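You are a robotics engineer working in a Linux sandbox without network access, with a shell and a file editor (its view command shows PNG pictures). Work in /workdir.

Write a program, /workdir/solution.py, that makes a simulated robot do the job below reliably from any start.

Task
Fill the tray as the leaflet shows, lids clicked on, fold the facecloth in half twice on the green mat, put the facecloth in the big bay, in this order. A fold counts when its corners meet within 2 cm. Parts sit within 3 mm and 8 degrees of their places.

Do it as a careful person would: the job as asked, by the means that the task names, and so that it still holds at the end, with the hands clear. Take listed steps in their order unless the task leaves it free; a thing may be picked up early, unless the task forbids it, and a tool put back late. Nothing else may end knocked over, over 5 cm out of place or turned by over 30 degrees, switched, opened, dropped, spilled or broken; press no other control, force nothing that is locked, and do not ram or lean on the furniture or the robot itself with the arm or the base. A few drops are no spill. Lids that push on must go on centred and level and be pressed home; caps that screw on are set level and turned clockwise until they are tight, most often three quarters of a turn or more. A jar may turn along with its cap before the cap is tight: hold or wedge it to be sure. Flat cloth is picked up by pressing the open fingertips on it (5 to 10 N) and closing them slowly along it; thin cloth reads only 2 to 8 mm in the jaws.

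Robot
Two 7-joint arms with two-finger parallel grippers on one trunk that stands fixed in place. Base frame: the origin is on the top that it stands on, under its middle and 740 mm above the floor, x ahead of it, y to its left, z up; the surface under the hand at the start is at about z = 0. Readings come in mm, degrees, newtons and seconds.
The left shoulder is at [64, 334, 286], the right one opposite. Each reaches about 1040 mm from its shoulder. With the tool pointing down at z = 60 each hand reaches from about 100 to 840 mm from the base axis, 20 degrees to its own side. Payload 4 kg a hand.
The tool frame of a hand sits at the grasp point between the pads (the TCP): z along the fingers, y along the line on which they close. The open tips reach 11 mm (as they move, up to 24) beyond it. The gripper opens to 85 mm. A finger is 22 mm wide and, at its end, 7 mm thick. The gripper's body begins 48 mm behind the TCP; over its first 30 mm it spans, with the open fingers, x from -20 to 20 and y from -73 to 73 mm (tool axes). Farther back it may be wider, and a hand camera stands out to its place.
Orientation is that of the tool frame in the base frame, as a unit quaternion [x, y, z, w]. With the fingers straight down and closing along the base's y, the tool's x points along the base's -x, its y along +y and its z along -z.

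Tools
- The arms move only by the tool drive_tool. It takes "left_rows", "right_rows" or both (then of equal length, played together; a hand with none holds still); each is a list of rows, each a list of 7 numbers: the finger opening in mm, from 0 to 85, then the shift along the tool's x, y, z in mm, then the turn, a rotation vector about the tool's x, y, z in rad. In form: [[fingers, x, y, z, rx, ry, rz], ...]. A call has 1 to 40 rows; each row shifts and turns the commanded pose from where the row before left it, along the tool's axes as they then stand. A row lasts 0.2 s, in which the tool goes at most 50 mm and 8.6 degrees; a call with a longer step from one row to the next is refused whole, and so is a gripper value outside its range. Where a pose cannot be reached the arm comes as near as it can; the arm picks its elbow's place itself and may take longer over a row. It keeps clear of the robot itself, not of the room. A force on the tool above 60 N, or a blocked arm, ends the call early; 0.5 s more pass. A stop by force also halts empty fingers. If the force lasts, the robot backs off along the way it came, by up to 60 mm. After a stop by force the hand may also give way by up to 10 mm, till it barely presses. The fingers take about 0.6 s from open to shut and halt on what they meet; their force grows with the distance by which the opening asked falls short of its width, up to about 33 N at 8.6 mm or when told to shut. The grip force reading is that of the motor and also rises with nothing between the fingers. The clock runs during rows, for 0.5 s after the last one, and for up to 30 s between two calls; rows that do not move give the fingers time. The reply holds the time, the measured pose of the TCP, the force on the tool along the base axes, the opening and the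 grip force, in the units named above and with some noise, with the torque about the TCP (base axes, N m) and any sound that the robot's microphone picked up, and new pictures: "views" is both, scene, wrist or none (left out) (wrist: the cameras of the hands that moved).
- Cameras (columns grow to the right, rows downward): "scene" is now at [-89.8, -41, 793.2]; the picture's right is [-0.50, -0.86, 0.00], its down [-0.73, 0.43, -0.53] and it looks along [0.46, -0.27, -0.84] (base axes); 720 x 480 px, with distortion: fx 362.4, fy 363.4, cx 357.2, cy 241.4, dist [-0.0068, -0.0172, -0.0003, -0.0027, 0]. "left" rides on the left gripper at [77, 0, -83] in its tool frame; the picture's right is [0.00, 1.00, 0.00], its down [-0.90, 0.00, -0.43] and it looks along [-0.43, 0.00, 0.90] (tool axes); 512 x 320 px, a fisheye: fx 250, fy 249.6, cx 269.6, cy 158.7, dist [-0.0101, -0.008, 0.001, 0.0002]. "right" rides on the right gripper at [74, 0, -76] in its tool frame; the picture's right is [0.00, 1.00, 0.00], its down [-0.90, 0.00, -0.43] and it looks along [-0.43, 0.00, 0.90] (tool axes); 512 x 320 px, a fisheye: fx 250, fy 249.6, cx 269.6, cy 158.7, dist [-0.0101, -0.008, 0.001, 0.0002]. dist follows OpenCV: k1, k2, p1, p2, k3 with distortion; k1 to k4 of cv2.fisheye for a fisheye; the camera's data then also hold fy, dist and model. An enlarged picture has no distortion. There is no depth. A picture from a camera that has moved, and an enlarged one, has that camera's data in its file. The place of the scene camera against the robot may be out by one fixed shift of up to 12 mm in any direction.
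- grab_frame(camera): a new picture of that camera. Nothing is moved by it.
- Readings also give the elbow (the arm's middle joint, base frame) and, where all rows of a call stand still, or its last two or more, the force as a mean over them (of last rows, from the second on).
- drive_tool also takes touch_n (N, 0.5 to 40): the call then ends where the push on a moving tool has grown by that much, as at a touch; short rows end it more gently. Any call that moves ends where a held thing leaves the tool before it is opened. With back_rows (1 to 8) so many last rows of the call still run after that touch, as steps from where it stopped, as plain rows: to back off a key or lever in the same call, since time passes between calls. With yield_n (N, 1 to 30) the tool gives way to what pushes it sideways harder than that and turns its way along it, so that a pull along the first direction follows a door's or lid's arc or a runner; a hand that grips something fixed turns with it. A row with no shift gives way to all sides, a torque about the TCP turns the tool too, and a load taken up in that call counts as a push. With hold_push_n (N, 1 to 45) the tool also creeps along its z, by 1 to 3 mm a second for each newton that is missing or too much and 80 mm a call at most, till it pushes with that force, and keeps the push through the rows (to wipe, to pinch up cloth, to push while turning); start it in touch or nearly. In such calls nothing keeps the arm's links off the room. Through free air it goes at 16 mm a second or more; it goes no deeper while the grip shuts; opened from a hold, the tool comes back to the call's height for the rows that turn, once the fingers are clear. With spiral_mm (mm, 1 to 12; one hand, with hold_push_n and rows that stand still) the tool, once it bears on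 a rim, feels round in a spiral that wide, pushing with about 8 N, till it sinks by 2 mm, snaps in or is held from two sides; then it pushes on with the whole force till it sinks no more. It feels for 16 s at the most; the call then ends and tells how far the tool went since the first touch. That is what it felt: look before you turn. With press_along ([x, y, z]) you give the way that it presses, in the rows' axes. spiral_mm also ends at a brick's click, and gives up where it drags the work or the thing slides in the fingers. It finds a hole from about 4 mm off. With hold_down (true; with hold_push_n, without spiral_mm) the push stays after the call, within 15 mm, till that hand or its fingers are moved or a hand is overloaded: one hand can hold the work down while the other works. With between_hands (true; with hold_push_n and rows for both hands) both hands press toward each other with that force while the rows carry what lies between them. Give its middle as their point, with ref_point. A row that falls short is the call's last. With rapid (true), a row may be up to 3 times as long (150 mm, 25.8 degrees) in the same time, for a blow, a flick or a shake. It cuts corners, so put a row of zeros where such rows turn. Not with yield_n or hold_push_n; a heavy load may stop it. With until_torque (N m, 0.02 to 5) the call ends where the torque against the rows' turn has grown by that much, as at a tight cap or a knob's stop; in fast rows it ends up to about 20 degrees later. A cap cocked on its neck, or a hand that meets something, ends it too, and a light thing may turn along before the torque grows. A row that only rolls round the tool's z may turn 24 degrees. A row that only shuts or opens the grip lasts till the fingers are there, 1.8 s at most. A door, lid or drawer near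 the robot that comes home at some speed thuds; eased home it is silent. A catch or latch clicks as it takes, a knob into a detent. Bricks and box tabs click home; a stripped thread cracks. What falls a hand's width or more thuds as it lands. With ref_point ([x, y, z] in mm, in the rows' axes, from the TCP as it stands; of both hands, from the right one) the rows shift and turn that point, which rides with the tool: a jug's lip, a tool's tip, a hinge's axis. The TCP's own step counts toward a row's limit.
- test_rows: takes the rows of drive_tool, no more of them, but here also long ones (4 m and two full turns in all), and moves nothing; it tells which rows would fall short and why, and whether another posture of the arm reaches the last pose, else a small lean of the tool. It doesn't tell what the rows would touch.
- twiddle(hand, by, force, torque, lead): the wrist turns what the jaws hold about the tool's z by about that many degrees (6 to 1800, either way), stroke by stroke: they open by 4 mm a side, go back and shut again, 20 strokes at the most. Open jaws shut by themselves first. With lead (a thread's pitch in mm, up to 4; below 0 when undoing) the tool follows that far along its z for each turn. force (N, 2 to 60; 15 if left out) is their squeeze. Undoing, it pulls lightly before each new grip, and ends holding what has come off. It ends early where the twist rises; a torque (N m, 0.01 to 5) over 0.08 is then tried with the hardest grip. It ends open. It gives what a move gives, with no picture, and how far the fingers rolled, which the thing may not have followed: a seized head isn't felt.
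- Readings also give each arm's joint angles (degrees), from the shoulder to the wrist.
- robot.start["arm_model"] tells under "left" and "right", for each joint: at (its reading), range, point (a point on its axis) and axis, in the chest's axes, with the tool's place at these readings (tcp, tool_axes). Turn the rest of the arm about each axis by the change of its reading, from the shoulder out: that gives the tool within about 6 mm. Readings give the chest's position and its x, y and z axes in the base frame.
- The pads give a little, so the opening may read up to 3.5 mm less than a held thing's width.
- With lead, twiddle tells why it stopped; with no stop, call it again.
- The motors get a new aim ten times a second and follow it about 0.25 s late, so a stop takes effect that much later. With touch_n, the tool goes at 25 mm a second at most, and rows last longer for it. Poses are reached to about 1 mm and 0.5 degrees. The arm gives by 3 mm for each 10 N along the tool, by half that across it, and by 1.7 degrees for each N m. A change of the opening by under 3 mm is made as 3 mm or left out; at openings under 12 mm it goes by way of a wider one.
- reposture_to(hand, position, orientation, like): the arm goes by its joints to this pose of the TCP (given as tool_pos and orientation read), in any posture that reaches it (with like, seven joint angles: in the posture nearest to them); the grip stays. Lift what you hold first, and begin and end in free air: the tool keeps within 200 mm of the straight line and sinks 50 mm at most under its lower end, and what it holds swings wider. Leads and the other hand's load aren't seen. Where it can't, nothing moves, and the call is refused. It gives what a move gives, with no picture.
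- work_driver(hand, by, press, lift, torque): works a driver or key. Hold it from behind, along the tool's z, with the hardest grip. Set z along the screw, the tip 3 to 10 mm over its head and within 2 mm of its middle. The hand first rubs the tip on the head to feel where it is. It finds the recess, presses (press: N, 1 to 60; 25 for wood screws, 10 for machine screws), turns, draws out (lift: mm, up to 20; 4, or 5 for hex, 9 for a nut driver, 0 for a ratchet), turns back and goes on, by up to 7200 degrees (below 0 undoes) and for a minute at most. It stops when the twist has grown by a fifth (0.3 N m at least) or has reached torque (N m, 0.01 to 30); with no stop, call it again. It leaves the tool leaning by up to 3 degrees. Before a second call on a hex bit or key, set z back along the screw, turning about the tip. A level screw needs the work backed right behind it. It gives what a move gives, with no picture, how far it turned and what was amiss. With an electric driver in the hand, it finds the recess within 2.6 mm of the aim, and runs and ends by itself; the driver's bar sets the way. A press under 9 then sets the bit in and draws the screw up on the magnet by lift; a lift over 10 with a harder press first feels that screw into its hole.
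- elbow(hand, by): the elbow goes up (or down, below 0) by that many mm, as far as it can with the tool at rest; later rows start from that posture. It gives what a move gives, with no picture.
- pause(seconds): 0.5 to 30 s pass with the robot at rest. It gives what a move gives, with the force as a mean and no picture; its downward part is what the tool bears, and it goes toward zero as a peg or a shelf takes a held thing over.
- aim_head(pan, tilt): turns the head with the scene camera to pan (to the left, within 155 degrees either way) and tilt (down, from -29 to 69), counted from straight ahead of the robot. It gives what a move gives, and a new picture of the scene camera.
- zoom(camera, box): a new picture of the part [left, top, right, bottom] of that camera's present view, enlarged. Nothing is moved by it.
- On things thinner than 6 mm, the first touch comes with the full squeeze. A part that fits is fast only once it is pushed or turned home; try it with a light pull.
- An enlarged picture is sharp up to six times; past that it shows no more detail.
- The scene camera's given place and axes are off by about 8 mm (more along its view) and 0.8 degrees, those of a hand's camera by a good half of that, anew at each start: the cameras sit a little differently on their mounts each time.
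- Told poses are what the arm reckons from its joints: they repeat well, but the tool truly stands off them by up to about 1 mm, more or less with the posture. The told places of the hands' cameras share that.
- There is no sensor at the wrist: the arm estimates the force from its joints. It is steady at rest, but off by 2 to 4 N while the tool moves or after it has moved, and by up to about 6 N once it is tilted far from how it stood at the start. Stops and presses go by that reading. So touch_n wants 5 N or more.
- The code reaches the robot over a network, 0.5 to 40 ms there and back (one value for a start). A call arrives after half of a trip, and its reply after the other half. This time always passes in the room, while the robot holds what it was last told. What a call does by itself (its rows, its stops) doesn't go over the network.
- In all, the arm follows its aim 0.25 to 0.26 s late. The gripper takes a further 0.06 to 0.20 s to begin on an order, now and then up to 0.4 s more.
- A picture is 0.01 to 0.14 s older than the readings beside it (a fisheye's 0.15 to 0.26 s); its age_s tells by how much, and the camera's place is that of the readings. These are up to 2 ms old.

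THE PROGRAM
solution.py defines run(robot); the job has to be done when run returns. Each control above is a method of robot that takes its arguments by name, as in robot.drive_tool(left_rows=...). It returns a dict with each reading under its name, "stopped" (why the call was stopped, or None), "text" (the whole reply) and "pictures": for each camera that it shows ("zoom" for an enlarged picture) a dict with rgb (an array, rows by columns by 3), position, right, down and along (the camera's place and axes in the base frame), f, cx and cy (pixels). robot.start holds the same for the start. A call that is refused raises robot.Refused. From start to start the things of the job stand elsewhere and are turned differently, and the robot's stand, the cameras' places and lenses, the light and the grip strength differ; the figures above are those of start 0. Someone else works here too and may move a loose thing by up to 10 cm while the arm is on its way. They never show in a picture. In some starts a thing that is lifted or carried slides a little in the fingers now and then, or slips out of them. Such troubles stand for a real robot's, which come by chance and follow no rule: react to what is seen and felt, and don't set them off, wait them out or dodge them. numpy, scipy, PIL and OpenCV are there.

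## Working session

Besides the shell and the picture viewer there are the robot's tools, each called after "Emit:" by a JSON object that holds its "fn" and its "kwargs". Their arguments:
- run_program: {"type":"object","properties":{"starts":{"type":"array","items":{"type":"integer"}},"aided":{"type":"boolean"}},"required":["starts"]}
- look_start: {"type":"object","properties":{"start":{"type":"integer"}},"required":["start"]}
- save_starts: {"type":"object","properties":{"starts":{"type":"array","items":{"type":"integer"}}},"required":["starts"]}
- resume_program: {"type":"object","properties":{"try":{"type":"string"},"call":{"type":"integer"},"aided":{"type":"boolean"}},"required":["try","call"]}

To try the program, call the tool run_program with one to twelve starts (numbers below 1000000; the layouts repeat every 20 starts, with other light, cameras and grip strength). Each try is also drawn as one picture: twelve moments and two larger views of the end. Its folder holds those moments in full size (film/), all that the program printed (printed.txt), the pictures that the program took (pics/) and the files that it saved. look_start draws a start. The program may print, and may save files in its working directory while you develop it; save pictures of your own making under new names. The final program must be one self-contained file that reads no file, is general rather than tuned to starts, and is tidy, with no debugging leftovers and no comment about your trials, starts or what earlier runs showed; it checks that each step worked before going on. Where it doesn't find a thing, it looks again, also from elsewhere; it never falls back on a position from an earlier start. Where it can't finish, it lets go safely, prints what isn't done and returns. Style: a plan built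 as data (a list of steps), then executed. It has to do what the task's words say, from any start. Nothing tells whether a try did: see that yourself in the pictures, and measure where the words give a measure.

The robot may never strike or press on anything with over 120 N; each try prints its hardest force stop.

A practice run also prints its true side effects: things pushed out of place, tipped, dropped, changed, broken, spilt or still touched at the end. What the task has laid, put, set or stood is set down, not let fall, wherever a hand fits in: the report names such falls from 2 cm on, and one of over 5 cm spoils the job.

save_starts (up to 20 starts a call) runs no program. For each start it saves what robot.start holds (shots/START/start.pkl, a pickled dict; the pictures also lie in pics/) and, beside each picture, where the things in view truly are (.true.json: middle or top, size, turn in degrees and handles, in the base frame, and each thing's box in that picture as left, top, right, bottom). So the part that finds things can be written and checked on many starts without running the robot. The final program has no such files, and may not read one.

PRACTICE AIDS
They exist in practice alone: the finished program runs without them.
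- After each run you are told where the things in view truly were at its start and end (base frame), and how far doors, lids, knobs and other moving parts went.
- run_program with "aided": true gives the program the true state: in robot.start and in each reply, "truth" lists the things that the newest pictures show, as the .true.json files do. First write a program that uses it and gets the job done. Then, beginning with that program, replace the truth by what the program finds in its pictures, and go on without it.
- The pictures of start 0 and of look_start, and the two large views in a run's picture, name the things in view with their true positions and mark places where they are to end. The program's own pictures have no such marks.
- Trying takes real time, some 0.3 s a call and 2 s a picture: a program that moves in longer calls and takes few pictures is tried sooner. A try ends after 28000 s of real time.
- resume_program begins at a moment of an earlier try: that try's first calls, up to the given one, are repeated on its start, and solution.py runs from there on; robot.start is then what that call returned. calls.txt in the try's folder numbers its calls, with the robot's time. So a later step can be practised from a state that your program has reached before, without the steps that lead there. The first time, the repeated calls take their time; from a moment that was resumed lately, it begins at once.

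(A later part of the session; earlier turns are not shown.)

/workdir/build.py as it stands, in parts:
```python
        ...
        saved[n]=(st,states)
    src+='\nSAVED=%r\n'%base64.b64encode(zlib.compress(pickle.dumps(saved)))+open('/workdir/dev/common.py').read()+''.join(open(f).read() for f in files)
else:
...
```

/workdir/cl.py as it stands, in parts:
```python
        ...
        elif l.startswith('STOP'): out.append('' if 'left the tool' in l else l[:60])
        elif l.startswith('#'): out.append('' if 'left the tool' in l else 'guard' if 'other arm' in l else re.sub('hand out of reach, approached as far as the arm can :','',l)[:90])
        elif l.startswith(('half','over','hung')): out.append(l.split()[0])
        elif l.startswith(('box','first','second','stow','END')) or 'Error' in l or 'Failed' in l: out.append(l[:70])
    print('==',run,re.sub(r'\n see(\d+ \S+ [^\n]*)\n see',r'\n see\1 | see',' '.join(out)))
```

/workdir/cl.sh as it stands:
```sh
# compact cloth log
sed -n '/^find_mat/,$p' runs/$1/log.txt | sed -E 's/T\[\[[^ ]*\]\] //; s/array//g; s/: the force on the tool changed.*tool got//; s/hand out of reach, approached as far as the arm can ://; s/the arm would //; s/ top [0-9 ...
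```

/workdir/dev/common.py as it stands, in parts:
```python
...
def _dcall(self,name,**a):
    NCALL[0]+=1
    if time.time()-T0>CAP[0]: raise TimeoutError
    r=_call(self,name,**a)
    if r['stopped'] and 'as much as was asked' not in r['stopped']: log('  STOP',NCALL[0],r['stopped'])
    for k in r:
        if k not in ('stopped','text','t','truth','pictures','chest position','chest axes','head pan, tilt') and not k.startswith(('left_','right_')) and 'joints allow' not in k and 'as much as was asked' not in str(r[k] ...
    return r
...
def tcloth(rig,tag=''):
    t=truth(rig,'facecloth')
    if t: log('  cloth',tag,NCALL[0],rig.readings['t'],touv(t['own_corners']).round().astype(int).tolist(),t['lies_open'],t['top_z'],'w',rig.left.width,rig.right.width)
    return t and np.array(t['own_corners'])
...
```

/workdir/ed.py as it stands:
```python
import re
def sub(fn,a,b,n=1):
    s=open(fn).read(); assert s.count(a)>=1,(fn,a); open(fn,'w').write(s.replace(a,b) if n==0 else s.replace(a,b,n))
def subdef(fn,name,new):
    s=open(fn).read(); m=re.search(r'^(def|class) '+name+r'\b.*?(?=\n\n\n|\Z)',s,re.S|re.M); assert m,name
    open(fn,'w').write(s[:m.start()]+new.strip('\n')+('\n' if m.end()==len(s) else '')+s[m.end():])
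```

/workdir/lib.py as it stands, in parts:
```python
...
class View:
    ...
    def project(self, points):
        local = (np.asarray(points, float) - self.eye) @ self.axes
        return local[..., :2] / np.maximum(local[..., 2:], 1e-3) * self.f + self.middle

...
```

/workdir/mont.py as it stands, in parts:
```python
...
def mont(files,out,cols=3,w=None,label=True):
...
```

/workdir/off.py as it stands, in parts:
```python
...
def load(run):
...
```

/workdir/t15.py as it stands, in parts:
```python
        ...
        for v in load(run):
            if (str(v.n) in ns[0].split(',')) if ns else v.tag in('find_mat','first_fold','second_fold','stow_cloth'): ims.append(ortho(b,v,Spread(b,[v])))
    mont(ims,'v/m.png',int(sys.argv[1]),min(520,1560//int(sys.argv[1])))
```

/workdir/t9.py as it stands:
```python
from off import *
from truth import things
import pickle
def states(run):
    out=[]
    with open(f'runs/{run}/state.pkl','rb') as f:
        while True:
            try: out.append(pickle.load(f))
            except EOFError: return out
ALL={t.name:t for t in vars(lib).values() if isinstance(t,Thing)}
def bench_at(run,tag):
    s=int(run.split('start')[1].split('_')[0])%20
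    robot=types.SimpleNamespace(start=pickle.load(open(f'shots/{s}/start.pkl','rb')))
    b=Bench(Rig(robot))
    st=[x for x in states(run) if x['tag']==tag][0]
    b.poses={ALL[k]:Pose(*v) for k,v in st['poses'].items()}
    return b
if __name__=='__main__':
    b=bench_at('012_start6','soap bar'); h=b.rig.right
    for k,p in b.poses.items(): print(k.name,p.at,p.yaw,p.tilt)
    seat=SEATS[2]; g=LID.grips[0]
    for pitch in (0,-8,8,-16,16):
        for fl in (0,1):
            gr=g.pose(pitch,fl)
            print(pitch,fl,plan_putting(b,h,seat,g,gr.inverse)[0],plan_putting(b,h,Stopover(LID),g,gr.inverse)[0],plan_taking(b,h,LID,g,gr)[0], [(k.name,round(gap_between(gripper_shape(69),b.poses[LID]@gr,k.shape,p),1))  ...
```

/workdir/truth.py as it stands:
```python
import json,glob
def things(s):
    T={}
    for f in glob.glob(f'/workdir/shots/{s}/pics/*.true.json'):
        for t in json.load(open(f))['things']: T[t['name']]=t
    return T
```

```bash
cd /workdir && python3 - <<'E'
from ed import *
sub('cl.py',"out.append('' if 'left the tool' in l else 'guard'","out.append('' if 'left the tool' in l or 'so far' in l or 'stopped in' in l else 'guard'")
sub('cl.py',"' '.join(out)","' '.join(o for o in out if o)")
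sub('dev/common.py',"and 'joints allow' not in k","and 'joints allow' not in k and 'so far' not in k and 'stopped in' not in k")
sub('t15.py',"v.tag in('find_mat','first_fold','second_fold','stow_cloth')","v.tag in('first_fold','second_fold','stow_cloth')")
E
python3 cl.py 017_start{7,9,12,15,17,18}; python3 t15.py 5 017_start1:34,43,52,61,104 017_start2:50,59,68,91,102 017_start3:35,44,57,68,79 017_start4:35,44,57,66,75
```

```text
== 017_start7 
 see27 .23 PL w11.0 2:27 > >  | see34 .23 PR w7.6 3:39 lay170 > > 
 see43 .25 PL w11.0 2:14 lay170 > >  | see52 .26 
 see54 .26  | see56 .26 
 see61 .27 PL w0.8 3:46  | see68 .28 PL w0.0 3:46 guard 
 see75 .27 PL w4.9 1:14 > >  | see82 .5 PR w7.6 0:19 lay261 > > STOP 90 stopped in row 3 (left hand): the arm was blocked (a guard # 90 the right upper arm leant on something, up to 4 N : 
 see91 .54 guard PL w3.4 2:18 lay316 > >  | see102 .54 
 see107 .56 PL w3.4 2:16 PR w4.6 3:18 > > half half > over  | see125 .47 box [24.5 135.5 0.] 0.0 [309. 145.] 0.93 first_fold 125 327.2 1646.27 PL w9.5 2:4 > half > over 
 see136 .24 box [107.2 136. 0.] -6.87 [153.2 150.] 0.88 second_fold 136 349.2 1804.09 PR w12.9 2:34 > hung > stowed 148 n148 T[[180,153,3],[381,106,41],[412,61,11],[191,148,4]] D[ stow_cloth 148 377.3 2026.86 END 377.3 2026.86
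== 017_start9 
 see27 .22 PL w12.2 0:20 > >  | see34 .44 PR w10.8 2:19 lay246 > > STOP 42 stopped in row 3 (left hand): the arm was blocked (a guard # 42 the right upper arm leant on something, up to 8 N : 
 see43 .45 guard PL w11.9 0:48 lay290 # 49 left  row 11 (row 11: the arm would meet the robot's body; short by 8.0 mm and 6.0 de # 50 left  row 1 (row 1: the arm would meet the robot's body; short by 6.0 mm and 7.0 degr >short338short313 >  | see56 .37 PR w13.6 1:23 lay170 > > 
 see65 .27 PL w8.8 2:23 lay170 > >  | see74 .2 PR w6.6 0:29 lay170 > > 
 see83 .3 PL w6.6 1:44 lay170 > >  | see92 .64 PR w5.9 3:20 lay236 > > 
 see101 .42 PL w11.5 2:22 lay170 > >  | see110 .72 
 see115 .73 PL w6.3 1:20 PR w5.9 0:18 > > half half > over  | see133 .47 box [13.8 113.2 0.] -1.25 [310.4 139.1] 0.95 first_fold 133 375.4 2182.1 PL w10.5 1:41 > half > over 
 see144 .24 box [102.5 114.5 0.] 0.0 [171. 143.] 0.87 second_fold 144 397.4 2336.37 PR w15.7 0:21 if time.time()-T0>CAP[0]: raise TimeoutError TimeoutError END 409.5 2412.57
== 017_start12 
 see37 .24 PL w8.0 1:17 > >  | see44 .15 
 see46 .15  | see48 .15 
 see53 .19 PL w8.0 3:31 > >  | see60 .22 PR w4.9 0:29 lay170 > > 
 see69 .3 PL w3.8 1:20 lay170 >short9 >  | see78 .83 
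 see83 .91 PL w3.8 2:19 PR w4.5 3:16 > > half half > over  | see101 .49 box [22.5 133.7 0.] 0.59 [306.3 145.6] 0.94 first_fold 101 263.8 1109.42 PL w8.0 2:48 > half > over 
 see112 .25 box [78.9 144.1 0.] -1.45 [149.9 169.3] 0.8 second_fold 112 286.3 1295.7 PR w8.4 2:34 > hung > stowed 124 n124 T[[137,197,10],[326,149,28],[328,97,37],[160,160,13]]  stow_cloth 124 313.4 1467.07 END 313.4 1467.07
== 017_start15 
 see28 .24 PL w8.0 0:31 > >  | see35 .35 PR w8.0 2:23 lay246 > > 
 see44 .42 PR w6.7 1:23 lay170 > >  | see53 .54 
 see58 .56 PL w6.4 3:18 PR w7.0 2:4 > > half half > over  | see76 .46 box [24. 98.5 0.] 0.0 [318. 149.] 0.89 first_fold 76 199.9 828.96 PL w9.9 3:27 > half > over 
 see87 .25 box [94.9 120.6 0.] -1.4 [158.1 188.8] 0.73 second_fold 87 221.8 931.84 raise StepFailed("the folded facecloth was not caught") <run_path>.StepFailed: the folded facecloth was not caught END 225.1 936.51
== 017_start17 
 see28 .23 PL w12.0 0:25 > >  | see35 .41 
 see40 .45 PL w4.0 2:38 >short7 >  | see47 .4 PR w8.8 0:24 lay253 > > 
 see56 .39 PR w7.2 3:43 lay225 > > STOP 64 stopped in row 3 (left hand): the arm was blocked (a guard  | see65 .35 guard 
 see67 .35 guard  | see71 .35 
 see76 .36 PL w4.4 0:76 > >  | see83 .34 PR w4.4 2:20 lay244 > > guard 
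 see92 .48 guard  | see96 .48 PL w4.4 1:20 lay176 > > 
 see105 .74 PR w4.0 0:17 lay201 guard >short323short275 >  | see114 .43 PL w8.8 3:32 lay170 >short13short16 STOP 120 stopped in row 19 (right hand): the arm was blocked # 120 the right upper arm leant on something, up to 21 N : >short13short38 # 121 the right upper arm leant on something, up to 5 N : guard STOP 123 stopped in row 1 (left hand): the arm was blocked ( guard 
 see124 .37 guard PL w8.8 1:70 lay178 > >  | see135 .26 PL w7.2 2:4 lay170 > > raise StepFailed("the facecloth could not be spread") <run_path>.StepFailed: the facecloth could not be spread END 389.6 2341.23
== 017_start18 
 see28 .21 PL w9.5 0:25 > >  | see35 .4 
 see40 .44 PL w8.5 2:27 > >  | see47 .4 
 see52 .43 PL w4.5 0:19 >short7 >  | see59 .48 PR w4.0 2:19 lay305 > > STOP 66 stopped in row 3 (left hand): the arm was blocked (h STOP 67 stopped in row 3 (right hand): the arm was blocked ( guard 
 see68 .47 guard  | see72 .47 PL w8.5 3:12 lay175 > > 
 see81 .29 PL w7.2 0:28 lay224 > >  | see90 .28 PL w8.5 3:84 lay174 > > 
 see99 .24  | see101 .24 
 see103 .24  | see108 .25 PL w12.5 3:52 > > 
 see115 .29 PR w6.5 2:22 lay199 > >  | see124 .32 PL w8.0 1:17 lay174 > > raise StepFailed("the facecloth could not be spread") <run_path>.StepFailed: the facecloth could not be spread END 356.2 2037.64
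```

View /workdir/v/m.png

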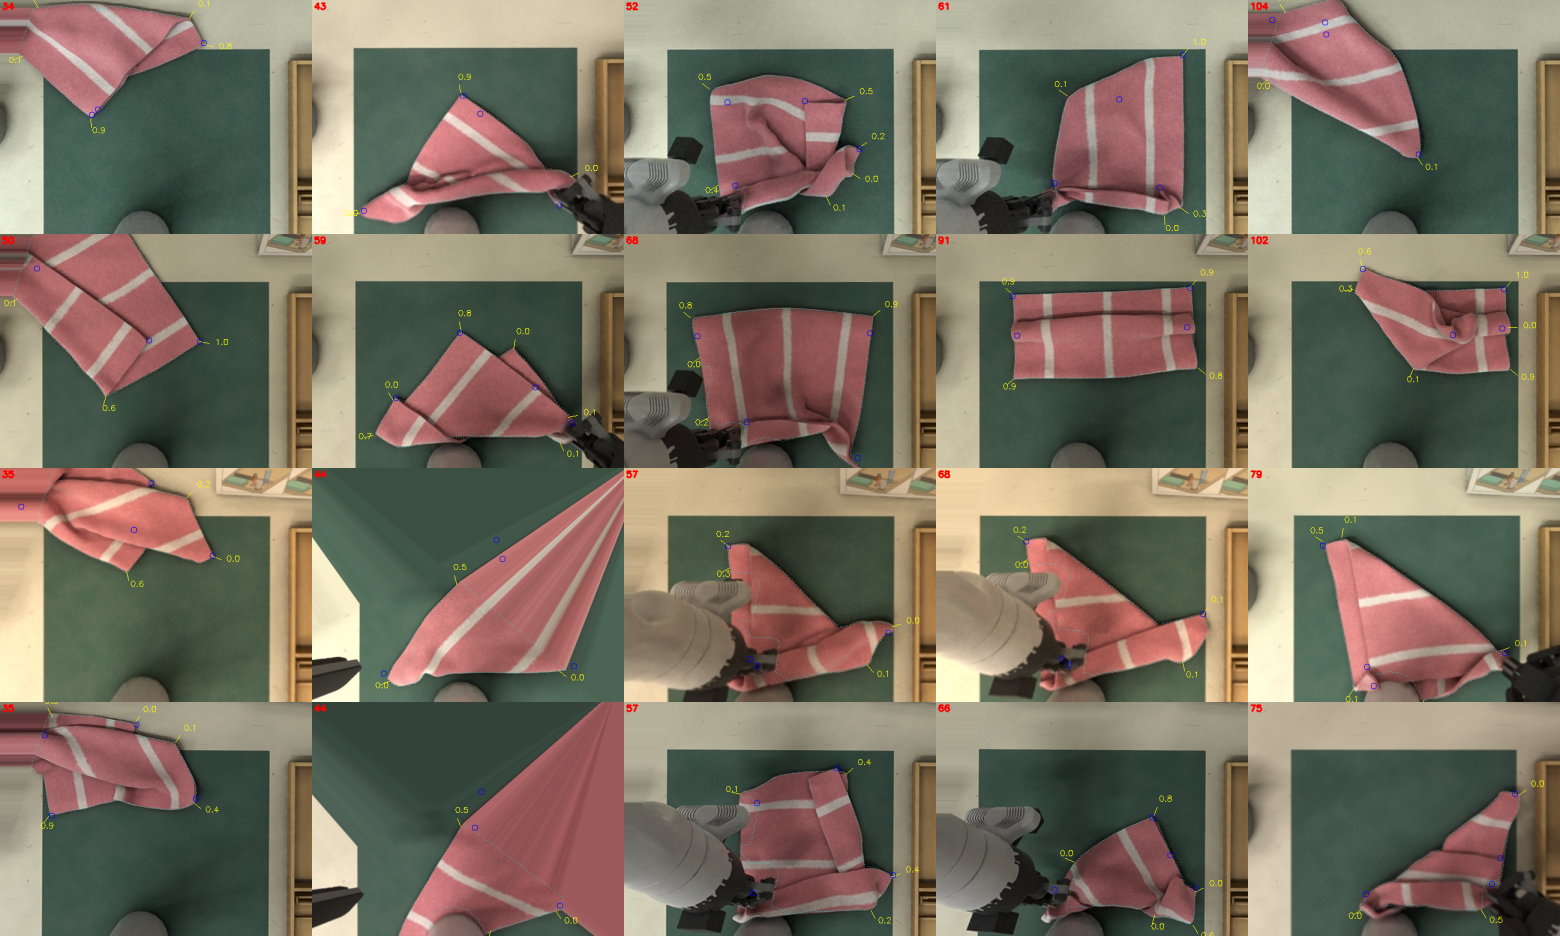

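```bash
cd /workdir && cat > t16.py <<'E'
"""raw views: t16.py COLS W run:n,n"""
from t9 import *
ims=[]
for arg in sys.argv[3:]:
    run,ns=arg.split(':')
    for v in load(run):
        if str(v.n) in ns.split(','):
            im=v.rgb[:,:,::-1].copy(); cv2.putText(im,run.split('start')[1]+':'+str(v.n),(3,30),0,1,(0,255,255),2)
            for t in v.truth or []:
                if t['name']=='facecloth':
                    for c in v.project(np.array(t['own_corners'])): cv2.circle(im,np.int32(np.clip(c,-9999,9999)).tolist(),7,(255,0,0),2)
            ims.append(im)
mont(ims,'v/m.png',int(sys.argv[1]),int(sys.argv[2]))
E
for s in 2 7 9 12 15; do echo == $s; grep -B1 -E "^  box" runs/017_start$s/log.txt | grep see | grep -oE "n[0-9]+ T[^ ]* D[^o]*"; grep -E "^  (over|hung)" runs/017_start$s/log.txt | tr '\n' ' '; echo; done; python3 t16.py 7 220 017_start7:119,120,125,132,136,143,148 017_start12:95,96,101,108,112,119,124 017_start9:127,128,133,140,144 017_start2:85,86 017_start15:70,71,76,83,87
```

```text
== 2
n91 T[[-134,155,3],[163,169,3],[158,103,22],[-125,89,22]] D[297 69 283 70] 
n102 T[[-69,200,4],[165,167,3],[163,101,19],[81,90,41]] D[237 68 86 190] 
  over 85 86 [16.1 156.8 0.] 1.57   over 98 
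== 7
n125 T[[177,177,3],[-120,175,3],[-118,159,9],[168,159,8]] D[297 17 286 21] 
n136 T[[182,174,3],[115,177,52],[125,164,46],[173,159,9]] D[83 17 61 18] 
  over 119 120 [25.8 211.3 0.] -0.87   over 132   hung 142 143 
== 9
n133 T[[156,129,9],[-132,143,8],[-130,165,3],[166,146,3]] D[289 23 297 21] 
n144 T[[158,128,8],[184,157,11],[84,111,58],[167,143,3]] D[39 119 105 19] 
  over 127 128 [12.5 185.2 0.] -1.22   over 140 
== 12
n101 T[[171,193,3],[-125,177,3],[-127,172,15],[160,174,11]] D[296 13 288 23] 
n112 T[[153,190,3],[54,222,56],[89,180,47],[145,176,13]] D[117 55 66 18] 
  over 95 96 [18.2 207.2 0.] 1.35   over 108   hung 118 119 
== 15
n76 T[[-125,173,3],[171,164,4],[156,125,25],[-126,145,9]] D[296 47 283 28] 
n87 T[[103,200,36],[163,167,3],[152,123,23],[124,210,29]] D[75 50 92 24] 
  over 70 71 [23.1 176.5 0.] -0.34   over 83 
```

View /workdir/v/m.png

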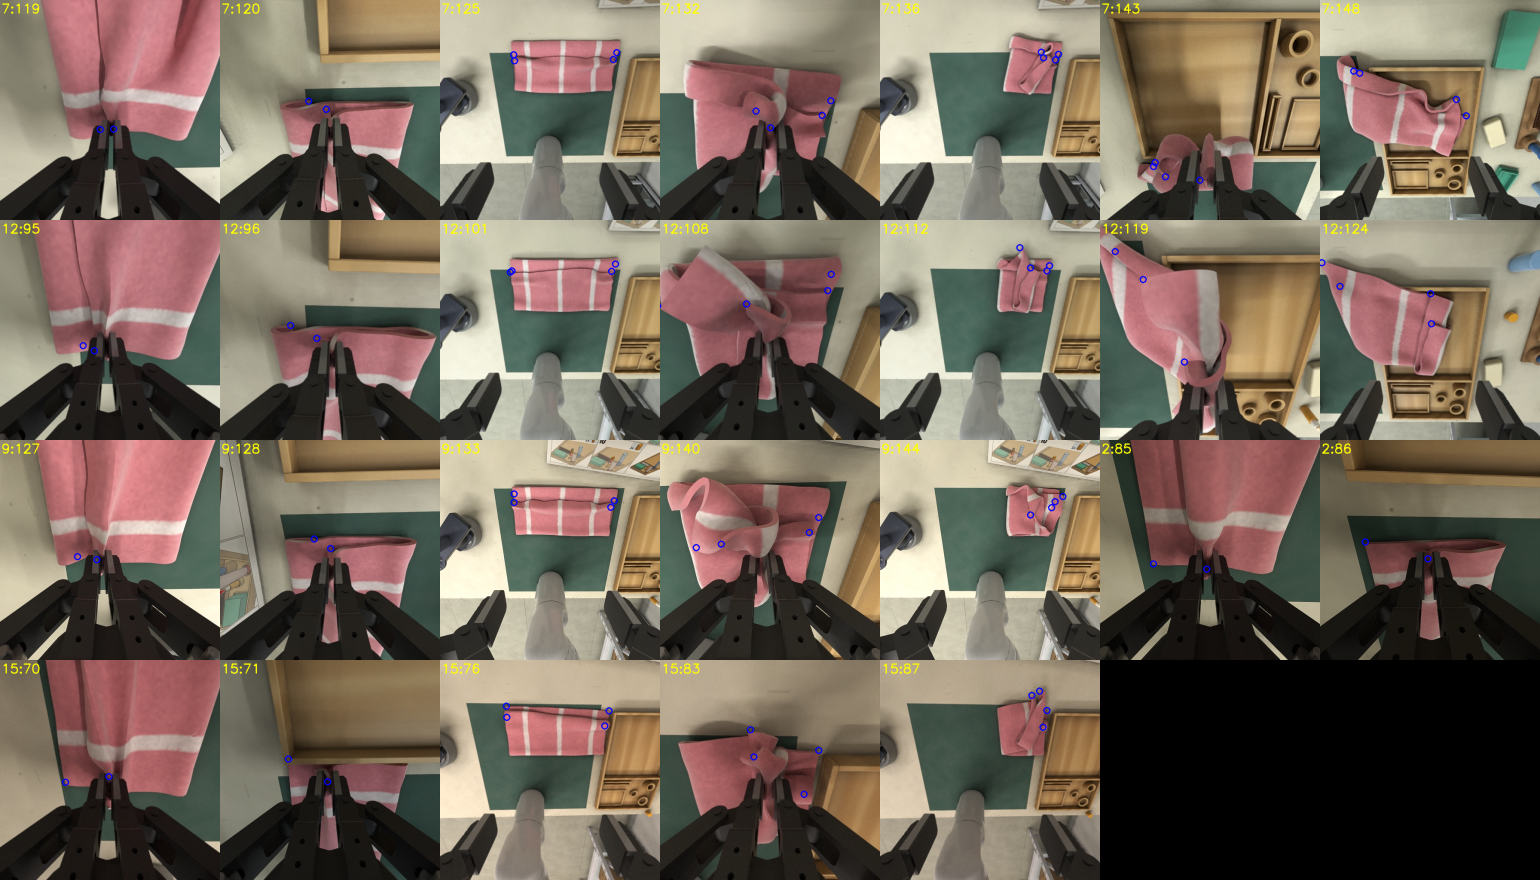

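```bash
cd /workdir && for s in 2 7 9 12 15; do echo == $s; grep -m1 -B4 -E "^  half" runs/017_start$s/log.txt | sed -E 's/ D\[.*open [0-9.]*//; s/\.0([] ,])/\1/g; s/way.*lean [0-9]*//'| cut -c1-150; done; python3 - <<'E'
import pickle
st=pickle.load(open('/workdir/runs/017_start5/first.pkl','rb'))
print(st['arm_model']['left'])
E
ls runs/017_start5 runs/017_start5/film | tr '\n' ' '
```

```text
== 2
  pinch left [-129.4 112.]  z 5.2 w 7.7 n76 T[[-113,-45,9],[113,-139,13],[148,95,3],[-132,68,13]] top 53 l3:11
  pinch right [143.1 115.1]  z 5.7 w 7.3 n79 T[[-114,-46,9],[131,-133,4],[146,71,13],[-132,68,14]] top 38 l3:11 r2:11
  led (6.8, 0) (7.3, 2) n80 T[[-132,183,48],[161,169,45],[158,208,263],[-120,206,265]] top 274 l3:11 r2:11
  led (6.8, 0) (7.3, 0) n81 T[[-134,152,3],[165,160,3],[158,57,94],[-119,57,93]] top 103 l3:11 r2:11
  half area 0.23 (-133,153|1.0) (31,158|0.6) n82 T[[-134,152,3],[165,160,3],[158,57,94],[-119,57,93]] top 103 l3:11 r2:11
== 7
  # 114 stops so far : 1
  led (3.4, 1) (4.6, 2) n114 T[[177,177,5],[-120,176,3],[-123,224,239],[164,220,239]] top 268 l2:21 r3:20
  # 115 stops so far : 1
  led (3.4, 0) (4.6, 1) n115 T[[178,176,3],[-120,175,3],[-122,72,68],[163,70,69]] top 98 l2:21 r3:20
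  half area 0.30 (-144,55|0.3) (-126,214|0.7) (33,209|0.5) n116 T[[178,176,3],[-120,175,3],[-122,72,68],[163,70,69]] top 98 l2:21 r3:20
== 9
  # 122 stops so far : 1
  led (4.5, 1) (4.5, 3) n122 T[[163,196,238],[-125,199,241],[-131,167,3],[165,157,6]] top 269 l1:21 r0:20
  # 123 stops so far : 1
  led (4.5, 0) (4.5, 0) n123 T[[163,46,68],[-125,48,70],[-130,165,3],[166,146,3]] top 99 l1:21 r0:21
  half area 0.31 (-138,188|0.6) (29,190|0.5) n124 T[[163,46,69],[-125,48,70],[-130,165,3],[166,146,3]] top 99 l1:21 r0:20
== 12
  pinch left [-105.9 149.9]  z 3.1 w 3.8 n86 T[[117,-136,10],[-118,-135,3],[-117,118,1],[171,155,4]] top 43 l2:19
  pinch right [161. 146.4]  z 4.3 w 4.5 n89 T[[129,-135,10],[-118,-135,3],[-116,117,2],[164,115,1]] top 41 l2:19 r3:16
  led (3.8, 1) (3.8, 4) n90 T[[170,192,7],[-126,186,6],[-129,226,246],[161,224,238]] top 270 l2:23 r3:19
  led (3.8, 0) (3.8, 1) n91 T[[170,194,3],[-125,170,3],[-128,78,75],[160,74,72]] top 99 l2:22 r3:19
  half area 0.31 (-133,204|0.8) (35,207|0.5) n92 T[[170,194,3],[-125,170,3],[-128,78,75],[160,74,71]] top 99 l2:22 r3:19
== 15
  pinch left [-131.5 28.9]  z 4 w 6.4 n61 T[[-115,-31,10],[123,-45,9],[117,104,3],[-111,7,2]] top 42 l3:18
  pinch right [111. 124.2]  z 5.2 w 7 n64 T[[-115,-31,11],[126,-37,9],[112,79,9],[-111,7,2]] top 42 l3:18 r2:4
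  led (4.5, 0) (7, 4) n65 T[[-125,191,28],[170,200,43],[150,217,257],[-119,218,240]] top 275 l3:19 r2:4
  led (4.5, 0) (7, 0) n66 T[[-125,174,3],[171,162,4],[150,65,89],[-120,71,68]] top 103 l3:19 r2:5
  half area 0.25 (-128,177|0.9) (29,172|0.6) n67 T[[-125,174,3],[171,162,4],[150,65,89],[-120,71,68]] top 103 l3:19 r2:5
{'at': [47.33, 37.91, 1.37, 57.49, -0.81, 84.6, 133.86], 'range': [[-175.0, 175.0], [-126.0, 126.0], [-175.0, 175.0], [2.0, 145.0], [-175.0, 175.0], [-117.0, 117.0], [-175.0, 175.0]], 'point': [[60.0, 330.0, -128.3], [64.0, 333.6, 0.0], [156.2, 242.9, 166.0], [239.2, 143.5, 331.9], [378.3, -10.7, 312.2], [451.2, -86.9, 302.3], [451.2, -87.0, 134.8]], 'axis': [[0.0, 0.0, -1.0], [0.7353, 0.6777, 0.0], [0.4164, -0.4518, 0.789], [0.7224, 0.6914, 0.0146], [0.6894, -0.7183, -0.094], [0.7215, 0.6924, 0.0005], [0.0005, 0.0003, -1.0]], 'slides': [False, False, False, False, False, False, False], 'tcp': [451.2, -86.9, -7.2], 'tool_axes': [[-1.0, 0.0007, -0.0005], [0.0007, 1.0, 0.0003], [0.0005, 0.0003, -1.0]]}
runs/017_start5: calls.txt film film.png first.pkl log.txt pics printed.txt solution.py state.pkl views.pkl  runs/017_start5/film: 00_0s.png 01_18s.png 02_42s.png 03_75s.png 04_96s.png 05_121s.png 06_155s.png 07_190s.png 08_227s.png 09_271s.png 10_320s.png 11_360s.png 
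```

View /workdir/runs/017_start5/film.png

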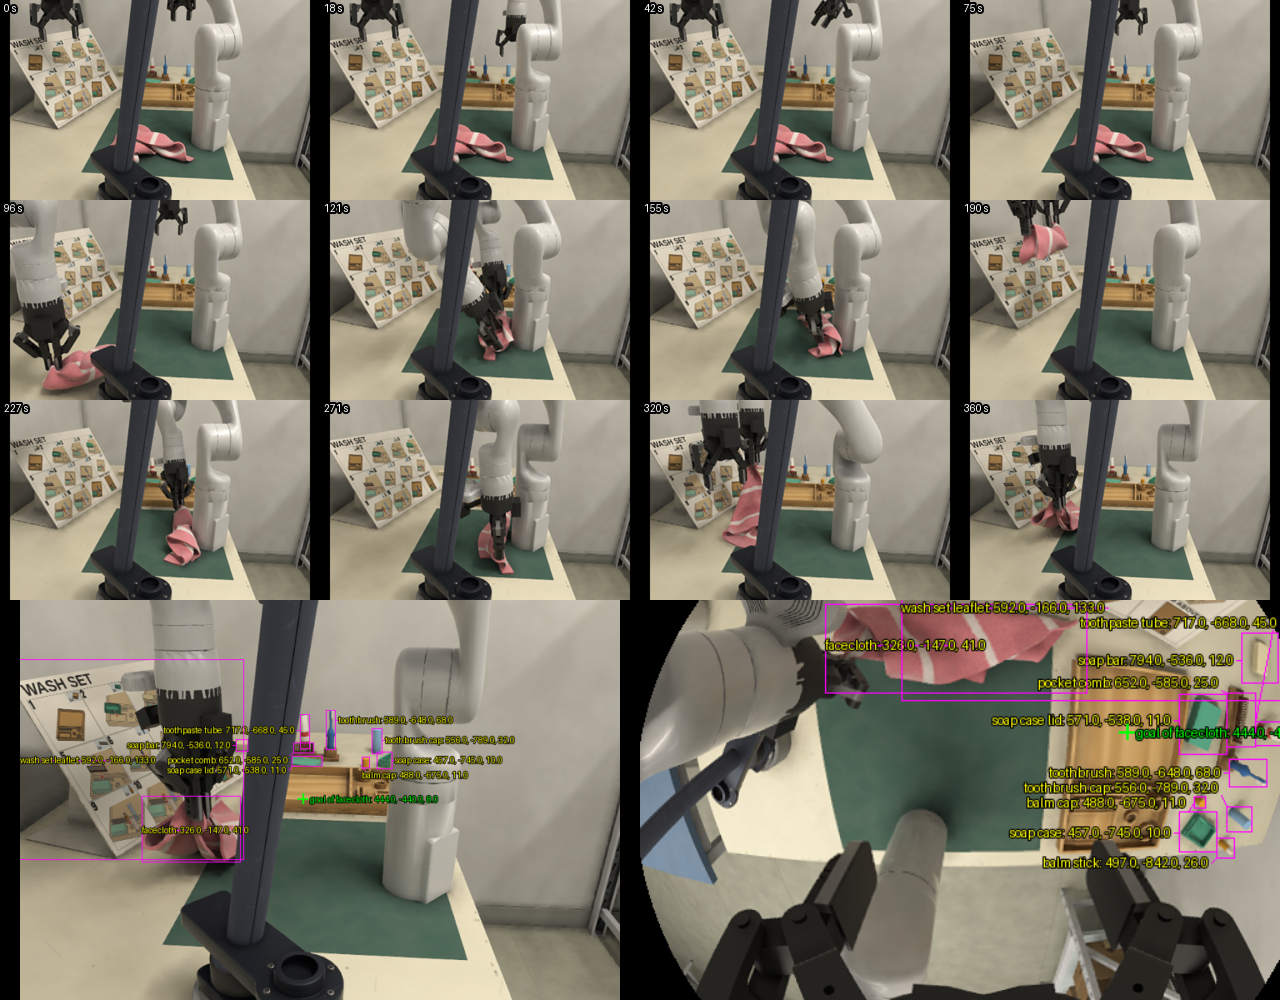

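```bash
cd /workdir && which gcc cc g++ clang tcc rustc go; python3 -c "import numba" 2>&1 | tail -1; python3 t15.py 6 017_start7:27,34,82,91,102 017_start9:27,34,43,83,92,101 017_start12:37,44,60,69,78 017_start15:28,35,44,53 017_start17:28,35,83,96,105 017_start18:35,47,59,72,81
```

```text
ModuleNotFoundError: No module named 'numba'which: no gcc in (/usr/local/sbin:/usr/local/bin:/usr/sbin:/usr/bin:/sbin:/bin)
which: no cc in (/usr/local/sbin:/usr/local/bin:/usr/sbin:/usr/bin:/sbin:/bin)
which: no g++ in (/usr/local/sbin:/usr/local/bin:/usr/sbin:/usr/bin:/sbin:/bin)
which: no clang in (/usr/local/sbin:/usr/local/bin:/usr/sbin:/usr/bin:/sbin:/bin)
which: no tcc in (/usr/local/sbin:/usr/local/bin:/usr/sbin:/usr/bin:/sbin:/bin)
which: no rustc in (/usr/local/sbin:/usr/local/bin:/usr/sbin:/usr/bin:/sbin:/bin)
which: no go in (/usr/local/sbin:/usr/local/bin:/usr/sbin:/usr/bin:/sbin:/bin)
```

View /workdir/v/m.png

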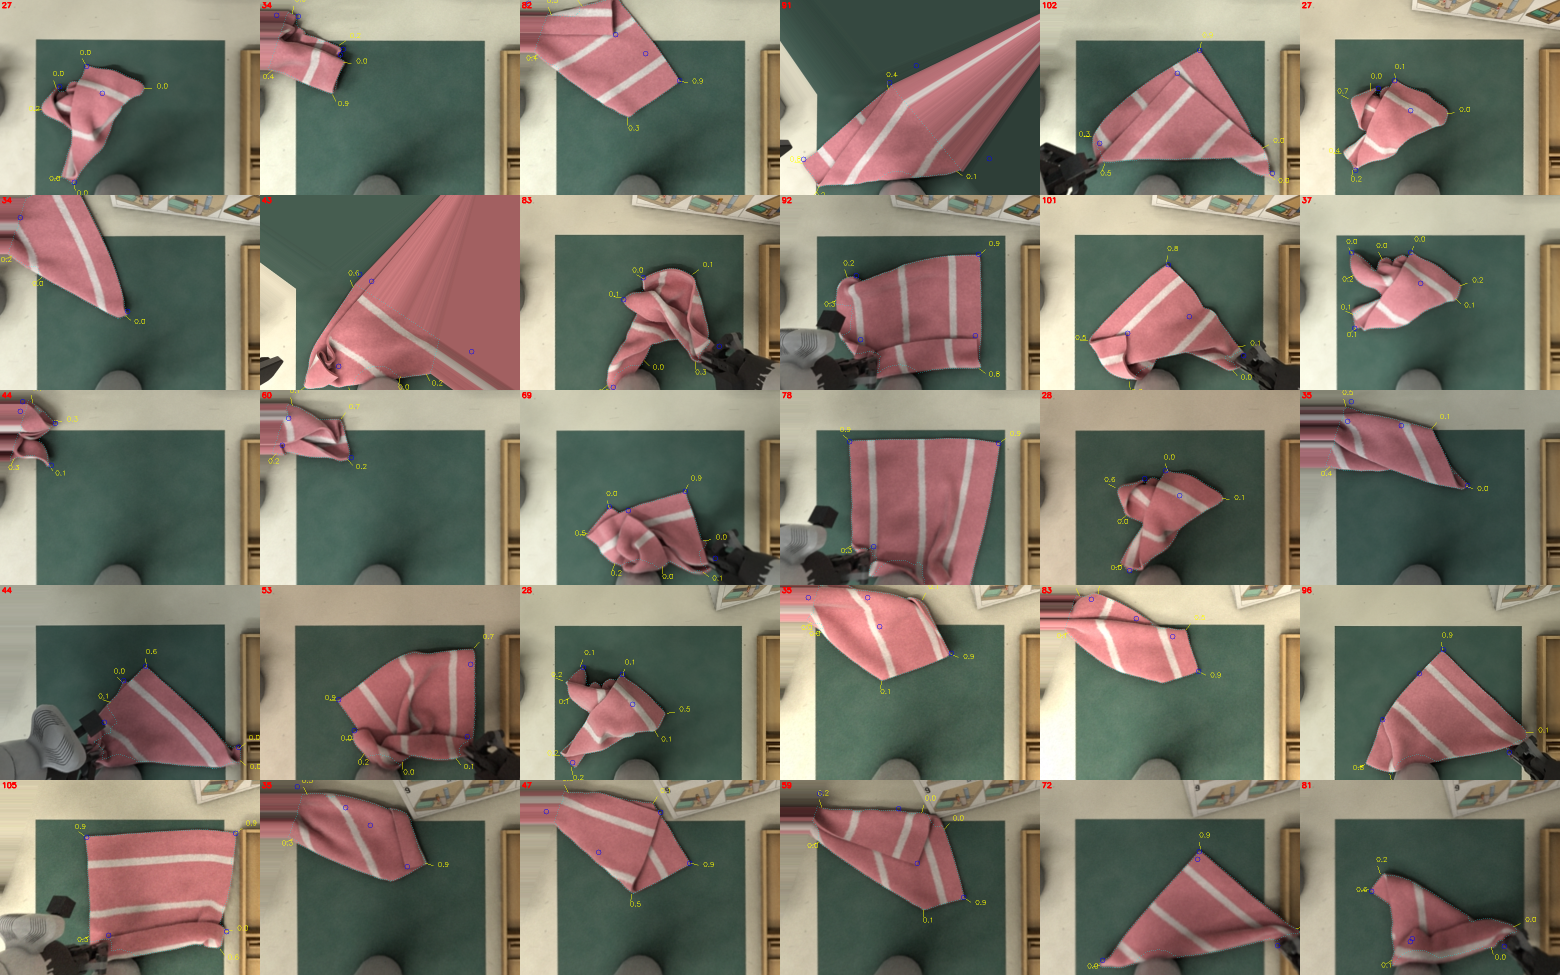

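```bash
cd /workdir && ls && wc -l src/*.py dev/*.py
```

```text
__pycache__
build.py
cl.py
cl.sh
dev
dev0.py
ed.py
fitdims.py
lib.py
lint.py
m1.py
mock.py
mont.py
mounts.pkl
off.py
pics
runs
shots
solution.py
src
start0
t1.py
t10.py
t11.py
t12.py
t13.py
t14.py
t15.py
t16.py
t2.py
t3.py
t4.py
t5.py
t6.py
t7.py
t8.py
t9.py
truth.py
v
   107 src/a_base.py
   113 src/a_pictures.py
   183 src/b_robot.py
   258 src/c_shapes.py
   242 src/d_fit.py
   268 src/e_bench.py
   291 src/f_parts.py
   398 src/g_cloth.py
    73 dev/common.py
    23 dev/e1.py
    15 dev/e2.py
    25 dev/e3.py
    23 dev/e4.py
     9 dev/e5.py
    14 dev/e6.py
    13 dev/e7.py
    28 dev/e8.py
  2083 total
```

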